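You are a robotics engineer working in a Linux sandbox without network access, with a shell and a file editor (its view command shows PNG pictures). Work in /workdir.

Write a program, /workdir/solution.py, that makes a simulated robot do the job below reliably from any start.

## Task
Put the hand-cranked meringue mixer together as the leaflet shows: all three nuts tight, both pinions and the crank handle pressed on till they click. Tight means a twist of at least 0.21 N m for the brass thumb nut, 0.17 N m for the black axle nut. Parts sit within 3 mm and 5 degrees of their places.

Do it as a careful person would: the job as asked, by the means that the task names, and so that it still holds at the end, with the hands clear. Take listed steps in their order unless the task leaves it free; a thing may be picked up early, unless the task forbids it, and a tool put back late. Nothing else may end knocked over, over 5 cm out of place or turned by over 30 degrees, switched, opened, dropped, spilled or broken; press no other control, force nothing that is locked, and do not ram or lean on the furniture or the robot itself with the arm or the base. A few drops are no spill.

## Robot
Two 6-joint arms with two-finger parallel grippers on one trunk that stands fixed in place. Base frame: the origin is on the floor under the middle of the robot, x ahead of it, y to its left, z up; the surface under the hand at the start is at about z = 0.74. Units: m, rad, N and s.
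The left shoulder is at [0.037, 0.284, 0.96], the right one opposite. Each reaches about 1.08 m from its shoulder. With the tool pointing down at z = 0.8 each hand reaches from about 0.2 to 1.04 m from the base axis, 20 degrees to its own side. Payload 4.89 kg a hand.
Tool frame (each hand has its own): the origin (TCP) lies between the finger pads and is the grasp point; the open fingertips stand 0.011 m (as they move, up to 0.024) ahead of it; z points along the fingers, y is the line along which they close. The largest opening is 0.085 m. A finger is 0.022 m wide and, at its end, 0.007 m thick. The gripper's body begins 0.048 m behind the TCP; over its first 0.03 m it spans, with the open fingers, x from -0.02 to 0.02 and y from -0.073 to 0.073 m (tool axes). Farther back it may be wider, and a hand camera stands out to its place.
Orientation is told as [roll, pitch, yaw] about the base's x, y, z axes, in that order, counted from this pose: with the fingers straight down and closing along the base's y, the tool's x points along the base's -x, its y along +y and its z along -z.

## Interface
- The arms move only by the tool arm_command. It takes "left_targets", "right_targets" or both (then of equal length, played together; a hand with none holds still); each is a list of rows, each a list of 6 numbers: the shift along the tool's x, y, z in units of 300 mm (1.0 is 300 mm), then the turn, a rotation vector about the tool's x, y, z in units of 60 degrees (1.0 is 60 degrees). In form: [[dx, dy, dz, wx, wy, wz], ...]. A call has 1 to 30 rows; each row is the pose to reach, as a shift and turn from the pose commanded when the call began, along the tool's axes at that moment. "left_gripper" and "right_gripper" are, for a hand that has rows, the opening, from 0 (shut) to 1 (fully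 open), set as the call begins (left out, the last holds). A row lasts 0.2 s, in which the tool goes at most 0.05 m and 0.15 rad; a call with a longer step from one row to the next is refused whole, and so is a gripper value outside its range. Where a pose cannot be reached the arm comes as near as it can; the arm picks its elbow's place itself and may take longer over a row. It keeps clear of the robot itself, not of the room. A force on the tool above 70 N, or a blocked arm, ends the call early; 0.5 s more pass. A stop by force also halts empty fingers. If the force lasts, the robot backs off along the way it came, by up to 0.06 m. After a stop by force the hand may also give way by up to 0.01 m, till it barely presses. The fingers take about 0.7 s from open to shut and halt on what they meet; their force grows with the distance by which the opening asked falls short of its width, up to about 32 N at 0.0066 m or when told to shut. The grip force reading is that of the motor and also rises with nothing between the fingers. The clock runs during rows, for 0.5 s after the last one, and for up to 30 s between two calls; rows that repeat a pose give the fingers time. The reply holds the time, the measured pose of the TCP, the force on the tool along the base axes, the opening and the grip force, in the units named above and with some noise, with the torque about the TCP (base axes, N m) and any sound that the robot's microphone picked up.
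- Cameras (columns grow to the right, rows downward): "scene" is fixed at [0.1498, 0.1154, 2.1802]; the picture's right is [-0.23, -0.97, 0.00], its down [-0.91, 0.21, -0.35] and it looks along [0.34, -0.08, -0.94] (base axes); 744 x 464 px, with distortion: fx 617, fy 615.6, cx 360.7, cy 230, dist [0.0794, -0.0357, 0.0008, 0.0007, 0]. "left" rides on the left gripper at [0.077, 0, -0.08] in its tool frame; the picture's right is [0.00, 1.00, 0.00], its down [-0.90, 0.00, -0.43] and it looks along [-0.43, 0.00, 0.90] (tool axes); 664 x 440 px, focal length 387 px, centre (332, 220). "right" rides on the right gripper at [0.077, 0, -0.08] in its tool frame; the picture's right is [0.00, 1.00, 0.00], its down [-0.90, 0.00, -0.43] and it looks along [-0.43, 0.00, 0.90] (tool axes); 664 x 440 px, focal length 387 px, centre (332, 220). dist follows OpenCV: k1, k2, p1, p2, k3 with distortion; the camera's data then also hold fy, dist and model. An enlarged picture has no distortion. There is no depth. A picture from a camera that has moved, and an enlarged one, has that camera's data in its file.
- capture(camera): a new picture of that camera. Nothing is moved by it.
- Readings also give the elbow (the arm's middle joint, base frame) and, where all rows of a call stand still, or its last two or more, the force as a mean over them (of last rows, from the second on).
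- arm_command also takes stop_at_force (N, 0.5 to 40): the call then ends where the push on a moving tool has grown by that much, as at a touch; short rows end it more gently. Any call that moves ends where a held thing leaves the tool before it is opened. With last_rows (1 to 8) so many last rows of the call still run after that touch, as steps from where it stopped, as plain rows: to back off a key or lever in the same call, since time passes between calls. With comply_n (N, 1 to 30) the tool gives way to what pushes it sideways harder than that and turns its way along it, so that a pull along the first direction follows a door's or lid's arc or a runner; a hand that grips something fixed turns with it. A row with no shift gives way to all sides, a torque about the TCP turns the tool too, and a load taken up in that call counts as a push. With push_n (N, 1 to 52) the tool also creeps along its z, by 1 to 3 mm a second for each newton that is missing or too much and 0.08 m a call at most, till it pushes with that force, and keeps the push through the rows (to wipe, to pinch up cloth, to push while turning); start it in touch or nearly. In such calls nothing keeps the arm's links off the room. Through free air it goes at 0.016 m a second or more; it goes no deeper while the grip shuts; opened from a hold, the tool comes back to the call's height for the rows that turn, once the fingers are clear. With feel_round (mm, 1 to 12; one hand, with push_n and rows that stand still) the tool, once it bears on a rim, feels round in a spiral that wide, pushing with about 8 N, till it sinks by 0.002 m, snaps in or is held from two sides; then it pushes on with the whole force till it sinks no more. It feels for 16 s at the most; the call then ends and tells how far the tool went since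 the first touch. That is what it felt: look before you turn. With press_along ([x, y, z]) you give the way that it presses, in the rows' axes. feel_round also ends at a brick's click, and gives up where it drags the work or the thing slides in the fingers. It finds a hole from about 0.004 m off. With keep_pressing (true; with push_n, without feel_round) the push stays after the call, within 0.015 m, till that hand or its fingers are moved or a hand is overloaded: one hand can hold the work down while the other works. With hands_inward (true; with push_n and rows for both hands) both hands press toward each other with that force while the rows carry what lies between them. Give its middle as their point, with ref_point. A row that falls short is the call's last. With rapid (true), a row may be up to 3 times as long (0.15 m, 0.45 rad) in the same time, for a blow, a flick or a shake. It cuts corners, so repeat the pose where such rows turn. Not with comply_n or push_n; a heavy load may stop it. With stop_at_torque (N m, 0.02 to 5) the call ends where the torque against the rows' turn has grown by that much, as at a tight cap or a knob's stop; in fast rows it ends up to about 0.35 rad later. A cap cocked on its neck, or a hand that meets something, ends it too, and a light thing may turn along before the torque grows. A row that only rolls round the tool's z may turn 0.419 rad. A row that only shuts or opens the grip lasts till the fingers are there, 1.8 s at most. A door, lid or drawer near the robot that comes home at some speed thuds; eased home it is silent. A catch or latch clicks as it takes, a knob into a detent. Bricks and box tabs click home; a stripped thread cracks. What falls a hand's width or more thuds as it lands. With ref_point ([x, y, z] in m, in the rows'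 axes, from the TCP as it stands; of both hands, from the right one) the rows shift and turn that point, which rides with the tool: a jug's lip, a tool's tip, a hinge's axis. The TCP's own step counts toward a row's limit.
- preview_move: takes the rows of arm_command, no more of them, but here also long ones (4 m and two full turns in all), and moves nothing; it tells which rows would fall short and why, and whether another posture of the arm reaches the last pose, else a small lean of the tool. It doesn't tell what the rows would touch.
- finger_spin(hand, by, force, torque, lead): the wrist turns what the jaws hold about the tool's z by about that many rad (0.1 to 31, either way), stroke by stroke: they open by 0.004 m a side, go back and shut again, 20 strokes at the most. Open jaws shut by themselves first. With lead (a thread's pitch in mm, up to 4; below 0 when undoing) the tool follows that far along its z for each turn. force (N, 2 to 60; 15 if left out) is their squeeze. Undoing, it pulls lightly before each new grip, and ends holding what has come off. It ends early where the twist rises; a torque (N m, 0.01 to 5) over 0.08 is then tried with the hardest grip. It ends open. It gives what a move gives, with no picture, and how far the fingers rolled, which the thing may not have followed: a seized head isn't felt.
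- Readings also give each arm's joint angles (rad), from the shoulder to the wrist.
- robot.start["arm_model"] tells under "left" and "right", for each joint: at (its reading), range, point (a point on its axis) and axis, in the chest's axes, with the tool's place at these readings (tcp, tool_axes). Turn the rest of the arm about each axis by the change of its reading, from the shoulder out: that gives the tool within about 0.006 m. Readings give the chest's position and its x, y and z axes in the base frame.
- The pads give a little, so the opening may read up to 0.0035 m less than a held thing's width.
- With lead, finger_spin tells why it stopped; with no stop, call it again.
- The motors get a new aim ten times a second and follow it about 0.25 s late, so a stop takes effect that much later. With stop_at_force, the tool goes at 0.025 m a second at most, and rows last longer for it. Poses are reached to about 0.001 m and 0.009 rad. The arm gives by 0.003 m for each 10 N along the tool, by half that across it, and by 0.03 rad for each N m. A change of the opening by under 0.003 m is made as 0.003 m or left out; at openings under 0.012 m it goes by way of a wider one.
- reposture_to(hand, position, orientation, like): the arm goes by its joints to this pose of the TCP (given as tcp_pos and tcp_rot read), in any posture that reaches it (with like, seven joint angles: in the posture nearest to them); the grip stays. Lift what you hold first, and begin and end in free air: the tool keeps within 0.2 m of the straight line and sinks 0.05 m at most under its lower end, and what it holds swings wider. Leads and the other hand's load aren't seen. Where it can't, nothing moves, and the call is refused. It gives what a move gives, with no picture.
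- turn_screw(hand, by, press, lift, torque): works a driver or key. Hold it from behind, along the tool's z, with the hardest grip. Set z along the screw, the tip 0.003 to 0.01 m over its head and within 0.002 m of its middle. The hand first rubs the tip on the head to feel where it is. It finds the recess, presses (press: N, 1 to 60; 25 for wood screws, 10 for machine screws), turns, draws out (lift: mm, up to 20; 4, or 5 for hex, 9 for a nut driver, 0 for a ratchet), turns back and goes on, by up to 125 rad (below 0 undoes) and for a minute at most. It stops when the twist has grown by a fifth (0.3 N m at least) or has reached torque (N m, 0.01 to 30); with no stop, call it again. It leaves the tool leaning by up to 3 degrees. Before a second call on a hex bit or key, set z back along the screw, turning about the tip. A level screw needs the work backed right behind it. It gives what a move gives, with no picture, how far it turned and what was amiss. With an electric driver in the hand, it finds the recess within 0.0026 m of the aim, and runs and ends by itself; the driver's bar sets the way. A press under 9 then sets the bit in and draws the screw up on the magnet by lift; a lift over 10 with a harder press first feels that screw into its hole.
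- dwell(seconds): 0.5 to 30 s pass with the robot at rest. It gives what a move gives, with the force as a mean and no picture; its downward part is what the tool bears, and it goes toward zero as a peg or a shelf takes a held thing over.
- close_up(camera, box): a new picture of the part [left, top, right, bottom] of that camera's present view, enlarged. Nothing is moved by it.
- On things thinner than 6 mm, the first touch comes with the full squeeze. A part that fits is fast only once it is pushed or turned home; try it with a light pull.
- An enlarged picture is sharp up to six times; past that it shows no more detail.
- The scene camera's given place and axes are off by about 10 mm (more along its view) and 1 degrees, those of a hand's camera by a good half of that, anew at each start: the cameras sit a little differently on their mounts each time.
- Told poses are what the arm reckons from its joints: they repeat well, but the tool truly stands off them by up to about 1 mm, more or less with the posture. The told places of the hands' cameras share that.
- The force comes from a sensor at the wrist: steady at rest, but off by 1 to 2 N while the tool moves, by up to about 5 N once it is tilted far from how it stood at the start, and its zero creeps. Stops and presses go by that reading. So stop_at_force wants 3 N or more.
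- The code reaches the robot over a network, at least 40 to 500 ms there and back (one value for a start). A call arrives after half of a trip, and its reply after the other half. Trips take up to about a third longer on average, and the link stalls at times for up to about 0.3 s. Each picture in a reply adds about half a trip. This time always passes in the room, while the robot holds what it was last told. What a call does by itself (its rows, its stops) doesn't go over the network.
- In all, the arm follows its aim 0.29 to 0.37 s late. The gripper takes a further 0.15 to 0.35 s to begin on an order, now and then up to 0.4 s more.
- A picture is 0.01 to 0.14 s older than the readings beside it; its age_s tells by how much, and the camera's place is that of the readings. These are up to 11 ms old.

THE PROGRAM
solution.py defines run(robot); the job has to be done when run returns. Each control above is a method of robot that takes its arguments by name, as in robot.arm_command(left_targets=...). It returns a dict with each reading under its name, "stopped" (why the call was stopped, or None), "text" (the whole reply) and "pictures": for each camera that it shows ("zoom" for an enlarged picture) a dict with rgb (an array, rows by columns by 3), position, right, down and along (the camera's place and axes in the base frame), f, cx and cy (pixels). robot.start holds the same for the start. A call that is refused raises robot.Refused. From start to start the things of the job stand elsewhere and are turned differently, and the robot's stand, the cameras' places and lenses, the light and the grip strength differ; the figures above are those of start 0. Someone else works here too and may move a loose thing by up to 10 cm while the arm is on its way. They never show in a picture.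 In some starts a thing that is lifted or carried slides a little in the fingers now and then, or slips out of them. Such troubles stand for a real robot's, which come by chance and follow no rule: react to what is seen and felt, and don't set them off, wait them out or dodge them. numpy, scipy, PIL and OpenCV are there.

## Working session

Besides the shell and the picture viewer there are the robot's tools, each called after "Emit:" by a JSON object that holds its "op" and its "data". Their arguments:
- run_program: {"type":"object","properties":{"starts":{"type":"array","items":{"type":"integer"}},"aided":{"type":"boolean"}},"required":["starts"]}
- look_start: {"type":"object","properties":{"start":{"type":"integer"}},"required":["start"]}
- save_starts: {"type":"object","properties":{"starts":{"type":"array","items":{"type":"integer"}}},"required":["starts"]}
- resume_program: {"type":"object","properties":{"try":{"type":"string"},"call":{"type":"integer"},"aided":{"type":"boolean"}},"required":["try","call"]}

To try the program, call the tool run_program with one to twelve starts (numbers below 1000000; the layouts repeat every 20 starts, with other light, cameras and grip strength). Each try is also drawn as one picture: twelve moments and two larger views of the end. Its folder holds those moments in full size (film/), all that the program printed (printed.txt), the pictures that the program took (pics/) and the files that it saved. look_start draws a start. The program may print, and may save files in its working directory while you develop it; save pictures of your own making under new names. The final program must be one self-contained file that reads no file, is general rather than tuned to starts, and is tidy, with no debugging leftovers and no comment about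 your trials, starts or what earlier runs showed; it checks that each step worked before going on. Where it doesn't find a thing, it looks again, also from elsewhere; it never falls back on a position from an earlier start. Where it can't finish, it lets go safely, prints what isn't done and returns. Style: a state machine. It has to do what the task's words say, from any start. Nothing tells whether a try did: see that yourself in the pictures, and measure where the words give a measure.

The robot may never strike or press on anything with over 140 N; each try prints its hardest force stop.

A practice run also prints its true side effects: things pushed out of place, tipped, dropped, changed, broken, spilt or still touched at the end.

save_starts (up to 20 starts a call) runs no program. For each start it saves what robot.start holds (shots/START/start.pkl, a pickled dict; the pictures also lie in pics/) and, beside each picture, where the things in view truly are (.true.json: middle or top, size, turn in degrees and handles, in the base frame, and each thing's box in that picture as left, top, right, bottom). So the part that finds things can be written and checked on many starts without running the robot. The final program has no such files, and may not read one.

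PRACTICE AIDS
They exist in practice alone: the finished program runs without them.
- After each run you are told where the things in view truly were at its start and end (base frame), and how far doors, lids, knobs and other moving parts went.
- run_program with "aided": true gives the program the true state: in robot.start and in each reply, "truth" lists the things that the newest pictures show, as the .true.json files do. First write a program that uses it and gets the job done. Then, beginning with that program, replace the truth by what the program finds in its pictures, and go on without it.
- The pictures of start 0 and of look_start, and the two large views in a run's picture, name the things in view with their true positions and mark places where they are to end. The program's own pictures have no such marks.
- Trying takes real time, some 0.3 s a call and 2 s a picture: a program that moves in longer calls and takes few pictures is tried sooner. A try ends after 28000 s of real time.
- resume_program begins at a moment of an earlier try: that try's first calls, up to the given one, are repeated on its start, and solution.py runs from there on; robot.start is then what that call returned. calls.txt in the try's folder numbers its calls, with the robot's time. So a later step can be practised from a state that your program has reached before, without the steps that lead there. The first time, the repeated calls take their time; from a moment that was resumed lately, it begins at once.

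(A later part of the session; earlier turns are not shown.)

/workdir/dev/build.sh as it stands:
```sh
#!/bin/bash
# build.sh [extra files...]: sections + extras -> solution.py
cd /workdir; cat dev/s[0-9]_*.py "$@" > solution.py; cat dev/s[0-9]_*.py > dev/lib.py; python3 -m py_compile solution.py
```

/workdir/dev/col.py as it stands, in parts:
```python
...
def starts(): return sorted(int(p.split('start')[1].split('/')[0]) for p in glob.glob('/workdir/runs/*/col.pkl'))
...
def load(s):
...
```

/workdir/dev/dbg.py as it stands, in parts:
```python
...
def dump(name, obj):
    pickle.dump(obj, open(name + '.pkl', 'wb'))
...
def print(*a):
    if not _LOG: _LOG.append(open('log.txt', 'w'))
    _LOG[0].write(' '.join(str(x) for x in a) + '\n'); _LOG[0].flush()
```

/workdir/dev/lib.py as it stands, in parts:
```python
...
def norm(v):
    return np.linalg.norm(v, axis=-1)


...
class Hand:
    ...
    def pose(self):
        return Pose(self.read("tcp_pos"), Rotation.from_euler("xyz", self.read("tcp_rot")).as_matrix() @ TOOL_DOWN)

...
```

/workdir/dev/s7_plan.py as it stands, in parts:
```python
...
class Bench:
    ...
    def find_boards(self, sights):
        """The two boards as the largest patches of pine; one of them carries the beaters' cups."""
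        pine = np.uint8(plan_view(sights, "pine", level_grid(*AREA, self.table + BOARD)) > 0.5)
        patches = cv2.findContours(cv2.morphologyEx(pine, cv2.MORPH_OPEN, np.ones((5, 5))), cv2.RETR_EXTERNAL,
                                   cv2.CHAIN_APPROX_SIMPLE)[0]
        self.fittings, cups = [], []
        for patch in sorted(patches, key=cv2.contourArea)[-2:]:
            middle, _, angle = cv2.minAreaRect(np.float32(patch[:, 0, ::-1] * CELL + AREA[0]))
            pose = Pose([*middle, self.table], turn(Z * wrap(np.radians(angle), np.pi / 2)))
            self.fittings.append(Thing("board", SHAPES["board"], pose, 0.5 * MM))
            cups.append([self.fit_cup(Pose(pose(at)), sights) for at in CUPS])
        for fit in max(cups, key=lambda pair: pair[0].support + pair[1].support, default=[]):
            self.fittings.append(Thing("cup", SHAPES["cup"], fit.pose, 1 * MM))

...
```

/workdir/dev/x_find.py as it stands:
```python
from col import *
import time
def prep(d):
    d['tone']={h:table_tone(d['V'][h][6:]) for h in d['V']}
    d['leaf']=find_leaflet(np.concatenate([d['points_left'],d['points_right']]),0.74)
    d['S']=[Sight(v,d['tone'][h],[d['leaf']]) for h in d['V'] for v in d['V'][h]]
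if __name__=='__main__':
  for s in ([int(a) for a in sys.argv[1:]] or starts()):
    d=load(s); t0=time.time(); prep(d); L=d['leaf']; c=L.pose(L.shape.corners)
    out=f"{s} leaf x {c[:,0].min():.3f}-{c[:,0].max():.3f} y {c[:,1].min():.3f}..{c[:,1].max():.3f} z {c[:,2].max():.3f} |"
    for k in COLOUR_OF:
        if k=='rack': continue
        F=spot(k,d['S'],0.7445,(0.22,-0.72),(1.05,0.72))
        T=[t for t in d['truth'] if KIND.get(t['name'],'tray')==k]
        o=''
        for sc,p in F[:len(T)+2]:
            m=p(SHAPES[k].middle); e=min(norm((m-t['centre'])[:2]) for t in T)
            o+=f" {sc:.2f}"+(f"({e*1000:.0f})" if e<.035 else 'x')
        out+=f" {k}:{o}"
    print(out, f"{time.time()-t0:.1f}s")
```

View /workdir/v/a.png

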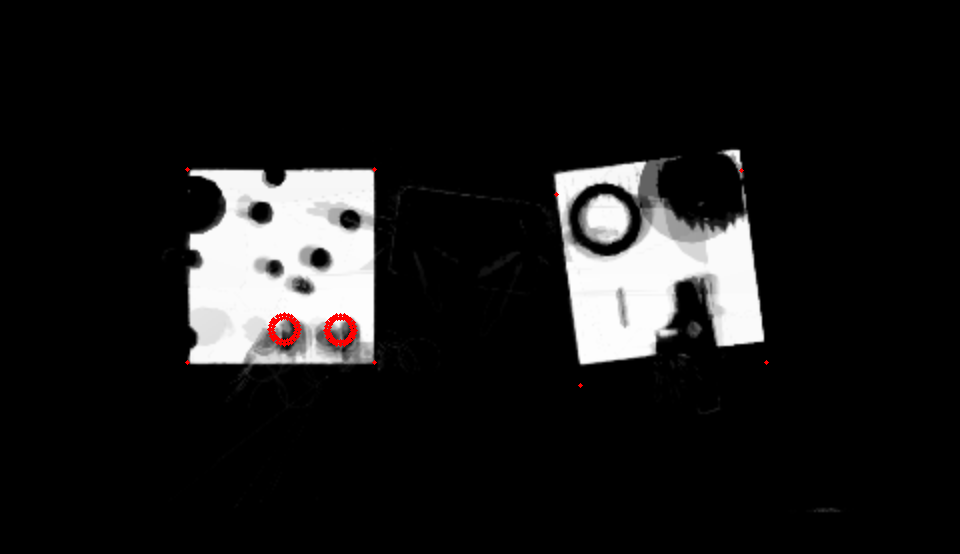

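```bash
cd /workdir/dev; sed -i 's/cv2.morphologyEx(pine, cv2.MORPH_OPEN, np.ones((5, 5)))/cv2.morphologyEx(pine, cv2.MORPH_OPEN, np.ones((2, 2)))/' s7_plan.py; ./build.sh; cat > a.py <<'E'
from x_find import *
from multiprocessing import Pool
def one(s):
    d=load(s); prep(d); P=pickle.load(open(f'/tmp/bench{s}.pkl','rb')); B=P[0]; B.find_boards(d['S']); pickle.dump(P,open(f'/tmp/bench{s}.pkl','wb'))
    return s,[round(1000*min(norm((b.pose.p-t['centre'])[:2]) for b in B.fittings if b.kind=='board'),1) for t in d['truth'] if t['name']=='drying board']
cv2.setNumThreads(1)
print(Pool(2).map(one,starts()))
E
python3 a.py; cat t_m3.py | sed -n 1,92p
```

```text
[(20, [np.float64(3.8), np.float64(2.9)]), (21, [np.float64(2.1), np.float64(4.6)]), (22, [np.float64(3.0), np.float64(4.1)]), (23, [np.float64(3.6), np.float64(4.3)]), (24, [np.float64(3.2), np.float64(2.2)]), (25, [np.float64(3.5), np.float64(3.4)]), (26, [np.float64(4.1), np.float64(2.2)]), (27, [np.float64(4.2), np.float64(1.9)]), (29, [np.float64(5.0), np.float64(2.9)]), (30, [np.float64(5.3), np.float64(3.6)]), (32, [np.float64(3.2), np.float64(3.6)]), (33, [np.float64(4.6), np.float64(3.6)]), (34, [np.float64(4.9), np.float64(2.3)]), (35, [np.float64(5.8), np.float64(5.7)]), (36, [np.float64(5.7), np.float64(2.7)]), (37, [np.float64(4.7), np.float64(3.9)])]
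def prior_free(): return np.diag([1/0.003**2]*3+[1/0.03**2]*3)
def refit2(h,kind,pose,P,rad,screens=(),tag='ref'):
    v=look(h,P,rad); h.bias=v.tool.p-h.pose.p
    e=Evidence(v,screens=[(s,v.tool@p) for s,p in screens]); s=SHAPES[kind]
    f=fit_shape(s,pose,[e],prior=(pose,prior_free()))
    print('refit',kind,(f.pose.p-pose.p)*1000,np.degrees(rotvec(f.pose.R@pose.R.T)),round(f.support,2))
    save(tag+'_'+kind,e,(s,f.pose),*[(a,v.tool@b) for a,b in screens])
    return f.pose

def hover(R,kind,held,top,yaw=0,z=0.97,up=0.012):
    travel(R,tool_for(top,held,yaw).shifted(Z*up),z)
    return inhand(R,kind,held)
def lower(R,g,depth,force=4,step=0.002):
    goto(R,g.shifted(Z*0.003),step=0.004); print('err',at_tool(R).p-g.p,rotvec(R.pose.R@g.R.T))
    r=goto(R,g.shifted(-Z*depth),step=step,stop_at_force=force); brief(R,r,'touch'); print('short',at_tool(R).p-g.p)
def run(robot):
    t0=time.time()
    L,R=resume(robot)
    bridge=locate(R,'bridge',flat([0.6105,0.0275,0.842],-2.4),0.99)
    at=lambda x,y,z: bridge@Pose(np.array([x,y,z])*MM)
    for s,P in ((1,[.57,-.275,.749]),(-1,[.765,-.16,.749])):
        p=locate(R,'beater',flat(P),0.99)
        held=pick(R,'beater',p,p([0,0,0.0865]),0,0.008)
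        R.shift(Z*0.06)
        held=hover(R,'beater',held,at(0,s*SOCKET,8),0,1.03)
        g=tool_for(at(0,s*SOCKET,8),held,0)
        lower(R,g,0.071,4,0.005)
        goto(R,g.shifted(-Z*0.080),step=0.002,stop_at_force=4); brief(R,None,'touch2'); print('short',at_tool(R).p-g.p)
        release(R,0.008); R.move(Pose([0.55,-0.2,0.97],tool_axes())); tell(R,'beater')
    for s,P in ((1,[.618,-.115,.749]),(-1,[.675,-.253,.749])):
        b=locate(R,'beater',at(0,s*SOCKET,8-75.5),0.97)
        p=locate(R,'pinion',flat(P),0.95)
        held=pick(R,'pinion',p,p.p+Z*0.002,0 if s<0 else np.pi/2,0.025)
        top=Pose(b([0,0,0.098]))
        held=hover(R,'pinion',held,top,0,0.95)
        b=refit2(R,'beater',b,b([0,0,0.088]),0.03,[(SHAPES['pinion'],held)])
        g=tool_for(Pose(b([0,0,0.098])),held,0)
        lower(R,g,0.015)
        for f in (10,20,30,45):
            r=R.play([R.pose]*8,push_n=f); brief(R,r,'push%d'%f); print('short',at_tool(R).p-g.p)
            if 'click' in r['text']: break
        held=inhand(R,'pinion',held)
        release(R,0.025); R.move(Pose([0.55,-0.2,0.97],tool_axes())); tell(R,'pinion','beater')
    print(time.time()-t0)
    for kind,P,yaw0,tipz,w,pyaw,topz,depth in (('spacer',[.752,-.088,.740],0,0.002,0.021,0,56,0.050),('gear',[.616,-.367,.749],92,0.010,0.024,np.pi/2,56,0.037),('washer',[.695,-.215,.758],0,-0.0005,0.022,0,56,0.013),('cap nut',[.813,-.365,.749],0,0.0035,0.025,0,56,0.008)):
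        p=locate(R,kind,flat(P,yaw0),0.95)
        held=pick(R,kind,p,p.p+Z*tipz,pyaw,w)
        held=hover(R,kind,held,at(AXLE,0,topz),0,0.97)
        bridge=refit2(R,'bridge',bridge,at(AXLE,0,30).p,0.045,[(SHAPES[kind],held)])
        g=tool_for(at(AXLE,0,topz),held,0)
        lower(R,g,depth,4,0.003)
        if kind=='cap nut': break
        release(R,w,0.05,0.008); R.move(Pose([0.55,-0.2,0.99],tool_axes())); tell(R,kind)
    print(time.time()-t0)
    for k in range(6):
        r=R.call('finger_spin',hand='right',by=31,force=15,torque=0.24,lead=1.0); brief(R,r,'spin'); print('short',at_tool(R).p-g.p,time.time()-t0)
        if r['stopped']: break
    R.shift(Z*0.05); R.move(Pose([0.55,-0.2,0.99],tool_axes())); tell(R,'black','gear','washer','stand')
    gear=locate(R,'gear',at(AXLE,0,21),0.99)
    t=truth(R.readings,'handle'); 
    c=np.array([.715,-.340,.759]); s=SHAPES['handle']; evs=[]
    for dx in (0.06,-0.06):
        travel(R,Pose([c[0]+dx,c[1],0.93],tool_axes()),0.93); evs.append(Evidence(look(R,c,0.04)))
    f=max((fit_shape(s,Pose(c-a*0.028,swing(Z,a)),evs,(6,4,3,2,1.2,0.7)) for a in (unit(level(D(k))+Z*0.1) for k in range(0,360,15))),key=lambda f:f.support)
    p=f.pose; print('handle',p.p,p.axis,f.support); save('handle',evs[0],(s,p))
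    yaw=heading(-p.axis); lean=-D(14)
    Rg=tool_axes(yaw,lean); cen=p([0,0,0.045]); cen[2]=0.749+0.0045
    g=Pose(cen-Rg[:,2]*fingertip(0.022),Rg)
    R.grip(0.036); travel(R,g.shifted(Z*0.04),0.93); goto(R,g,step=0.005,stop_at_force=5); brief(R,None,'down'); r=R.grip(0); brief(R,r,'shut')
    held=at_tool(R).inv@p; R.shift(Z*0.04); held=inhand(R,'handle',held)
    for yw in (-70,-60,-110):
        Rt=tool_axes(D(yw),D(70)); Rt=swing(Rt@held.axis,Z)@Rt
        g=Pose(np.array([0.40,-0.15,0.74])-Rt@held.p,Rt)
        if R.linkage.solve(g): break
    R.move(Pose([0.42,-0.25,0.93],tool_axes(D(yw)))); R.move(g.shifted(Z*0.1)); held=inhand(R,'handle',held)
    Rt=swing(Rt@held.axis,Z)@Rt; g=Pose(np.array([0.40,-0.15,0.74])-Rt@held.p,Rt)
    goto(R,g.shifted(Z*0.01)); r=goto(R,g.shifted(-Z*0.004),step=0.002,stop_at_force=4); brief(R,r,'stand'); print('short',at_tool(R).p-g.p)
    r=R.grip(0.04); R.shift(-R.pose.axis*0.04,step=0.01); R.shift(Z*0.1); tell(R,'handle')
    R.move(Pose([0.42,-0.2,0.93],tool_axes()))
    p=locate(R,'handle',flat([0.40,-0.15,0.74]))
    held=pick(R,'handle',p,p([0,0,0.036]),0,0.0225)
    top=Pose(gear([CRANK*MM,0,0.028]))
    held=hover(R,'handle',held,top,0,0.99,0.03)
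    gear=refit2(R,'gear',gear,gear([0.01,0,0.015]),0.045,[(SHAPES['handle'],held)])
    g=tool_for(Pose(gear([CRANK*MM,0,0.028])),held,0)
    lower(R,g,0.022)
    for f in (10,20,30,45):
        r=R.play([R.pose]*8,push_n=f); brief(R,r,'push%d'%f); print('short',at_tool(R).p-g.p)
        if 'click' in r['text']: break
    release(R,0.0225); R.move(Pose([0.55,-0.2,0.99],tool_axes())); tell(R,'handle','gear','stand')
    R.move(aim(R,bridge.p,0.26,tool_axes(0,-0.6))); save('final',Evidence(look(R,bridge.p,0.08)),(SHAPES['bridge'],bridge))
    print(time.time()-t0)
```

```bash
cd /workdir; sed -i 's/np.ones((2, 2)))/np.ones((3, 3)))/' dev/s7_plan.py; grep -h "bias" runs/007*/log.txt runs/005*/log.txt runs/005*/printed.txt 2>/dev/null | sed 's/.*bias/bias/' | head -20; grep -h "spin" runs/007*/log.txt runs/006*/log.txt | cut -c1-700; grep -h "push" runs/007*/log.txt | cut -c1-330; cat dev/t_col.py | sed -n 1,25p
```

```text
bias [-0.0001 -0.0006 -0.0004]
bias [-0.0001 -0.0008 -0.0002]
bias [-0.0001 -0.0006 -0.0003]
bias [ 0.0001 -0.0003 -0.0004]
bias [-0.0001 -0.0007 -0.0004]
bias [ 0.0001 -0.0006 -0.0001]
bias [-0.     -0.0005 -0.0005]
bias [ 0.0001 -0.0006 -0.0002]
bias [ 0.0001 -0.0006 -0.0001]
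bias [ 0.0001 -0.0005 -0.0006]
bias [ 0.     -0.0005 -0.0002]
bias [ 0.0001 -0.0003 -0.    ]
bias [-0.0002 -0.0003 -0.0002]
bias [0.0007 0.0005 0.0006]
bias [0.0005 0.0004 0.0005]
bias [0.0004 0.0004 0.0005]
bias [0.0007 0.0003 0.0008]
bias [0.4516 0.6045 0.522 ]
bias [-0.0003 -0.0009 -0.0002]
bias [-0.0001 -0.0004  0.0001]
spin t=808.4 p=[0.6574 0.0258 0.9204] rot=[-0.012 -0.007 -2.096] F=[-0.5  0.6  0.5] T=[-0.11 -0.07 -0.01] o=0.0381 g=0.1 stop= ['fingers rolled: 17.802', 'strokes: 7']
spin t=872.4 p=[0.6566 0.0251 0.919 ] rot=[ 0.01  -0.003 -2.098] F=[0.1 0.8 0.6] T=[-0.14  0.02 -0.01] o=0.0376 g=0.0 stop= ['fingers rolled: 15.708', 'strokes: 6']
spin t=908.8 p=[0.6569 0.0254 0.9187] rot=[-0.009  0.002  0.787] F=[0.1 0.5 0.5] T=[-0.1   0.02  0.  ] o=0.0376 g=0.1 stop=the twist at the wrist rose to the torque asked for ['fingers rolled: 4.067', 'strokes: 4', 'stopped: the twist at the wrist rose to the torque asked for']
spin t=265.8 p=[ 0.6068 -0.0583  0.8824] rot=[ 0.014  0.004 -2.265] F=[0.5 0.1 0.2] T=[-0.02  0.07  0.  ] o=0.044 g=0.0 stop= ['fingers rolled: 17.977', 'strokes: 7']
spin t=331.2 p=[ 0.6075 -0.058   0.88  ] rot=[-0.006  0.005 -2.269] F=[0.5 0.2 0.5] T=[-0.05  0.06  0.  ] o=0.044 g=0.1 stop= ['fingers rolled: 15.708', 'strokes: 6']
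spin t=369.1 p=[ 0.6074 -0.0582  0.8805] rot=[0.002 0.    0.138] F=[ 0.5 -0.1  0.1] T=[0.   0.07 0.  ] o=0.0432 g=0.0 stop=the twist at the wrist rose to the torque asked for ['fingers rolled: 4.52', 'strokes: 4', 'stopped: the twist at the wrist rose to the torque asked for']
spin t=471.3 p=[0.6142 0.1133 0.882 ] rot=[ 0.002  0.007 -2.092] F=[0.1 0.1 0.3] T=[-0.03  0.   -0.01] o=0.044 g=0.1 stop= ['fingers rolled: 17.802', 'strokes: 7']
spin t=537.8 p=[0.6141 0.1131 0.8796] rot=[-0.004  0.009 -2.094] F=[0.5 0.  0. ] T=[-0.03  0.08 -0.01] o=0.044 g=0.1 stop= ['fingers rolled: 15.708', 'strokes: 6']
spin t=575.6 p=[0.6148 0.1137 0.8792] rot=[ 0.    -0.011  0.101] F=[0.1 0.2 0. ] T=[-0.04  0.02 -0.01] o=0.0432 g=0.2 stop=the twist at the wrist rose to the torque asked for ['fingers rolled: 4.643', 'strokes: 4', 'stopped: the twist at the wrist rose to the torque asked for']
push10 t=537.7 p=[0.6132 0.0509 0.8924] rot=[-0.004 -0.014 -0.005] F=[-1.8 -1.1 10.8] T=[-0.06  0.09  0.  ] o=0.0224 g=35.3 stop= []
push20 t=540.2 p=[0.6132 0.051  0.8922] rot=[ 0.    -0.019 -0.005] F=[-1.7 -0.5 20.5] T=[-0.1   0.16 -0.01] o=0.0224 g=35.7 stop= []
push30 t=542.8 p=[0.6133 0.0508 0.8875] rot=[ 0.    -0.021 -0.007] F=[-2.6 -0.8 27.3] T=[-0.11  0.06 -0.04] o=0.0219 g=36.1 stop= ['heard: snap']
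push45 t=545.3 p=[0.6138 0.0511 0.8837] rot=[ 0.    -0.019 -0.007] F=[-6.1 -3.8 45.9] T=[-0.16  0.33 -0.03] o=0.0219 g=35.6 stop= []
push10 t=589.3 p=[0.6115 0.0037 0.8872] rot=[ 0.    -0.009 -0.004] F=[-1.5 -1.   9.3] T=[-0.06  0.08  0.  ] o=0.0219 g=35.3 stop= []
push20 t=591.8 p=[0.6113 0.0038 0.886 ] rot=[ 0.    -0.009 -0.004] F=[-3.9 -2.2 19.6] T=[-0.13  0.14  0.02] o=0.0219 g=35.3 stop= ['heard: snap']
push30 t=594.4 p=[0.612  0.0039 0.8837] rot=[ 0.    -0.012 -0.004] F=[-6.4 -3.9 30.1] T=[-0.18  0.23  0.02] o=0.0219 g=36.1 stop= []
push45 t=596.9 p=[0.612  0.0039 0.8837] rot=[ 0.    -0.011 -0.004] F=[-9.4 -5.8 44.7] T=[-0.23  0.35  0.04] o=0.0219 g=35.6 stop= []
push10 t=994.3 p=[0.6886 0.0281 0.9305] rot=[0.019 0.    0.003] F=[-1.   0.4  9.9] T=[-0.19  0.02  0.04] o=0.0228 g=36.3 stop= ['heard: snap']
push20 t=996.9 p=[0.6893 0.0288 0.9296] rot=[ 0.023 -0.007  0.004] F=[ 0.  -0.5 18.6] T=[-0.15  0.01  0.04] o=0.0228 g=35.7 stop= []
push30 t=999.4 p=[0.6896 0.0289 0.9223] rot=[ 0.026 -0.012  0.002] F=[ 1.7  1.  25.3] T=[-0.07  0.03  0.  ] o=0.0224 g=35.8 stop= []
push45 t=1002.0 p=[0.6899 0.0292 0.8942] rot=[ 0.016 -0.004  0.004] F=[-3.5 -3.1 39.5] T=[-0.48  0.39  0.03] o=0.0213 g=34.6 stop= []
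D=np.radians
KIND={'balloon beater':'beater','big gear':'gear','black axle nut':'cap nut','bowl ring':'ring','brass thumb nut':'thumb nut','bridge':'bridge','copper bowl':'bowl','crank handle':'handle','pinion':'pinion','spacer':'spacer','washer':'washer','beater stand':'stand'}
def run(robot):
    t0=time.time()
    rd=dict(robot.start)
    L,R=(Hand(robot,n,rd) for n in ('left','right'))
    T={}
    def note(r):
        for t in r.get('truth') or []: T[(t['name'],tuple(t['centre']))]=t
    note(robot.start)
    out=dict(views=[],pairs=[])
    def cap(h,tag):
        r=robot.capture(camera=h.name); note(r); p=r['pictures'][h.name]
        out['views'].append(dict(hand=h.name,tag=tag,pic=p,opening=h.opening))
        return View(p,CAMERA_ON_TOOL,h.opening)
    park(L); park(R)
    for h in (L,R):
        V=[]
        for yaw, lean, dist, P in [(0,-0.7,0.42,(0.85,0,0.88)),(-0.9,-0.3,0.40,(0.8,0,0.78)),(-1.5,0.0,0.38,(0.74,0,0.78)),(0,0,0.36,(0.78,0,0.78)),(0.9,-0.3,0.38,(0.78,-0.03*h.side,0.78)),(0,-0.35,0.42,(0.82,0,0.8))]:
            g = aim(h, P, dist, tool_axes(yaw*h.side, lean), 0.1)
            if h.linkage.solve(g) is None: print('unreach',yaw,lean); continue
            h.move(g, rest=3); V.append(cap(h,'cal'))
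        for x,y in ((0.76,0.34),(0.63,0.18),(0.50,0.36),(0.37,0.20)):
            h.move(Pose([x,y*h.side,1.04],tool_axes()),rest=3); V.append(cap(h,'sur'))
        try:
```

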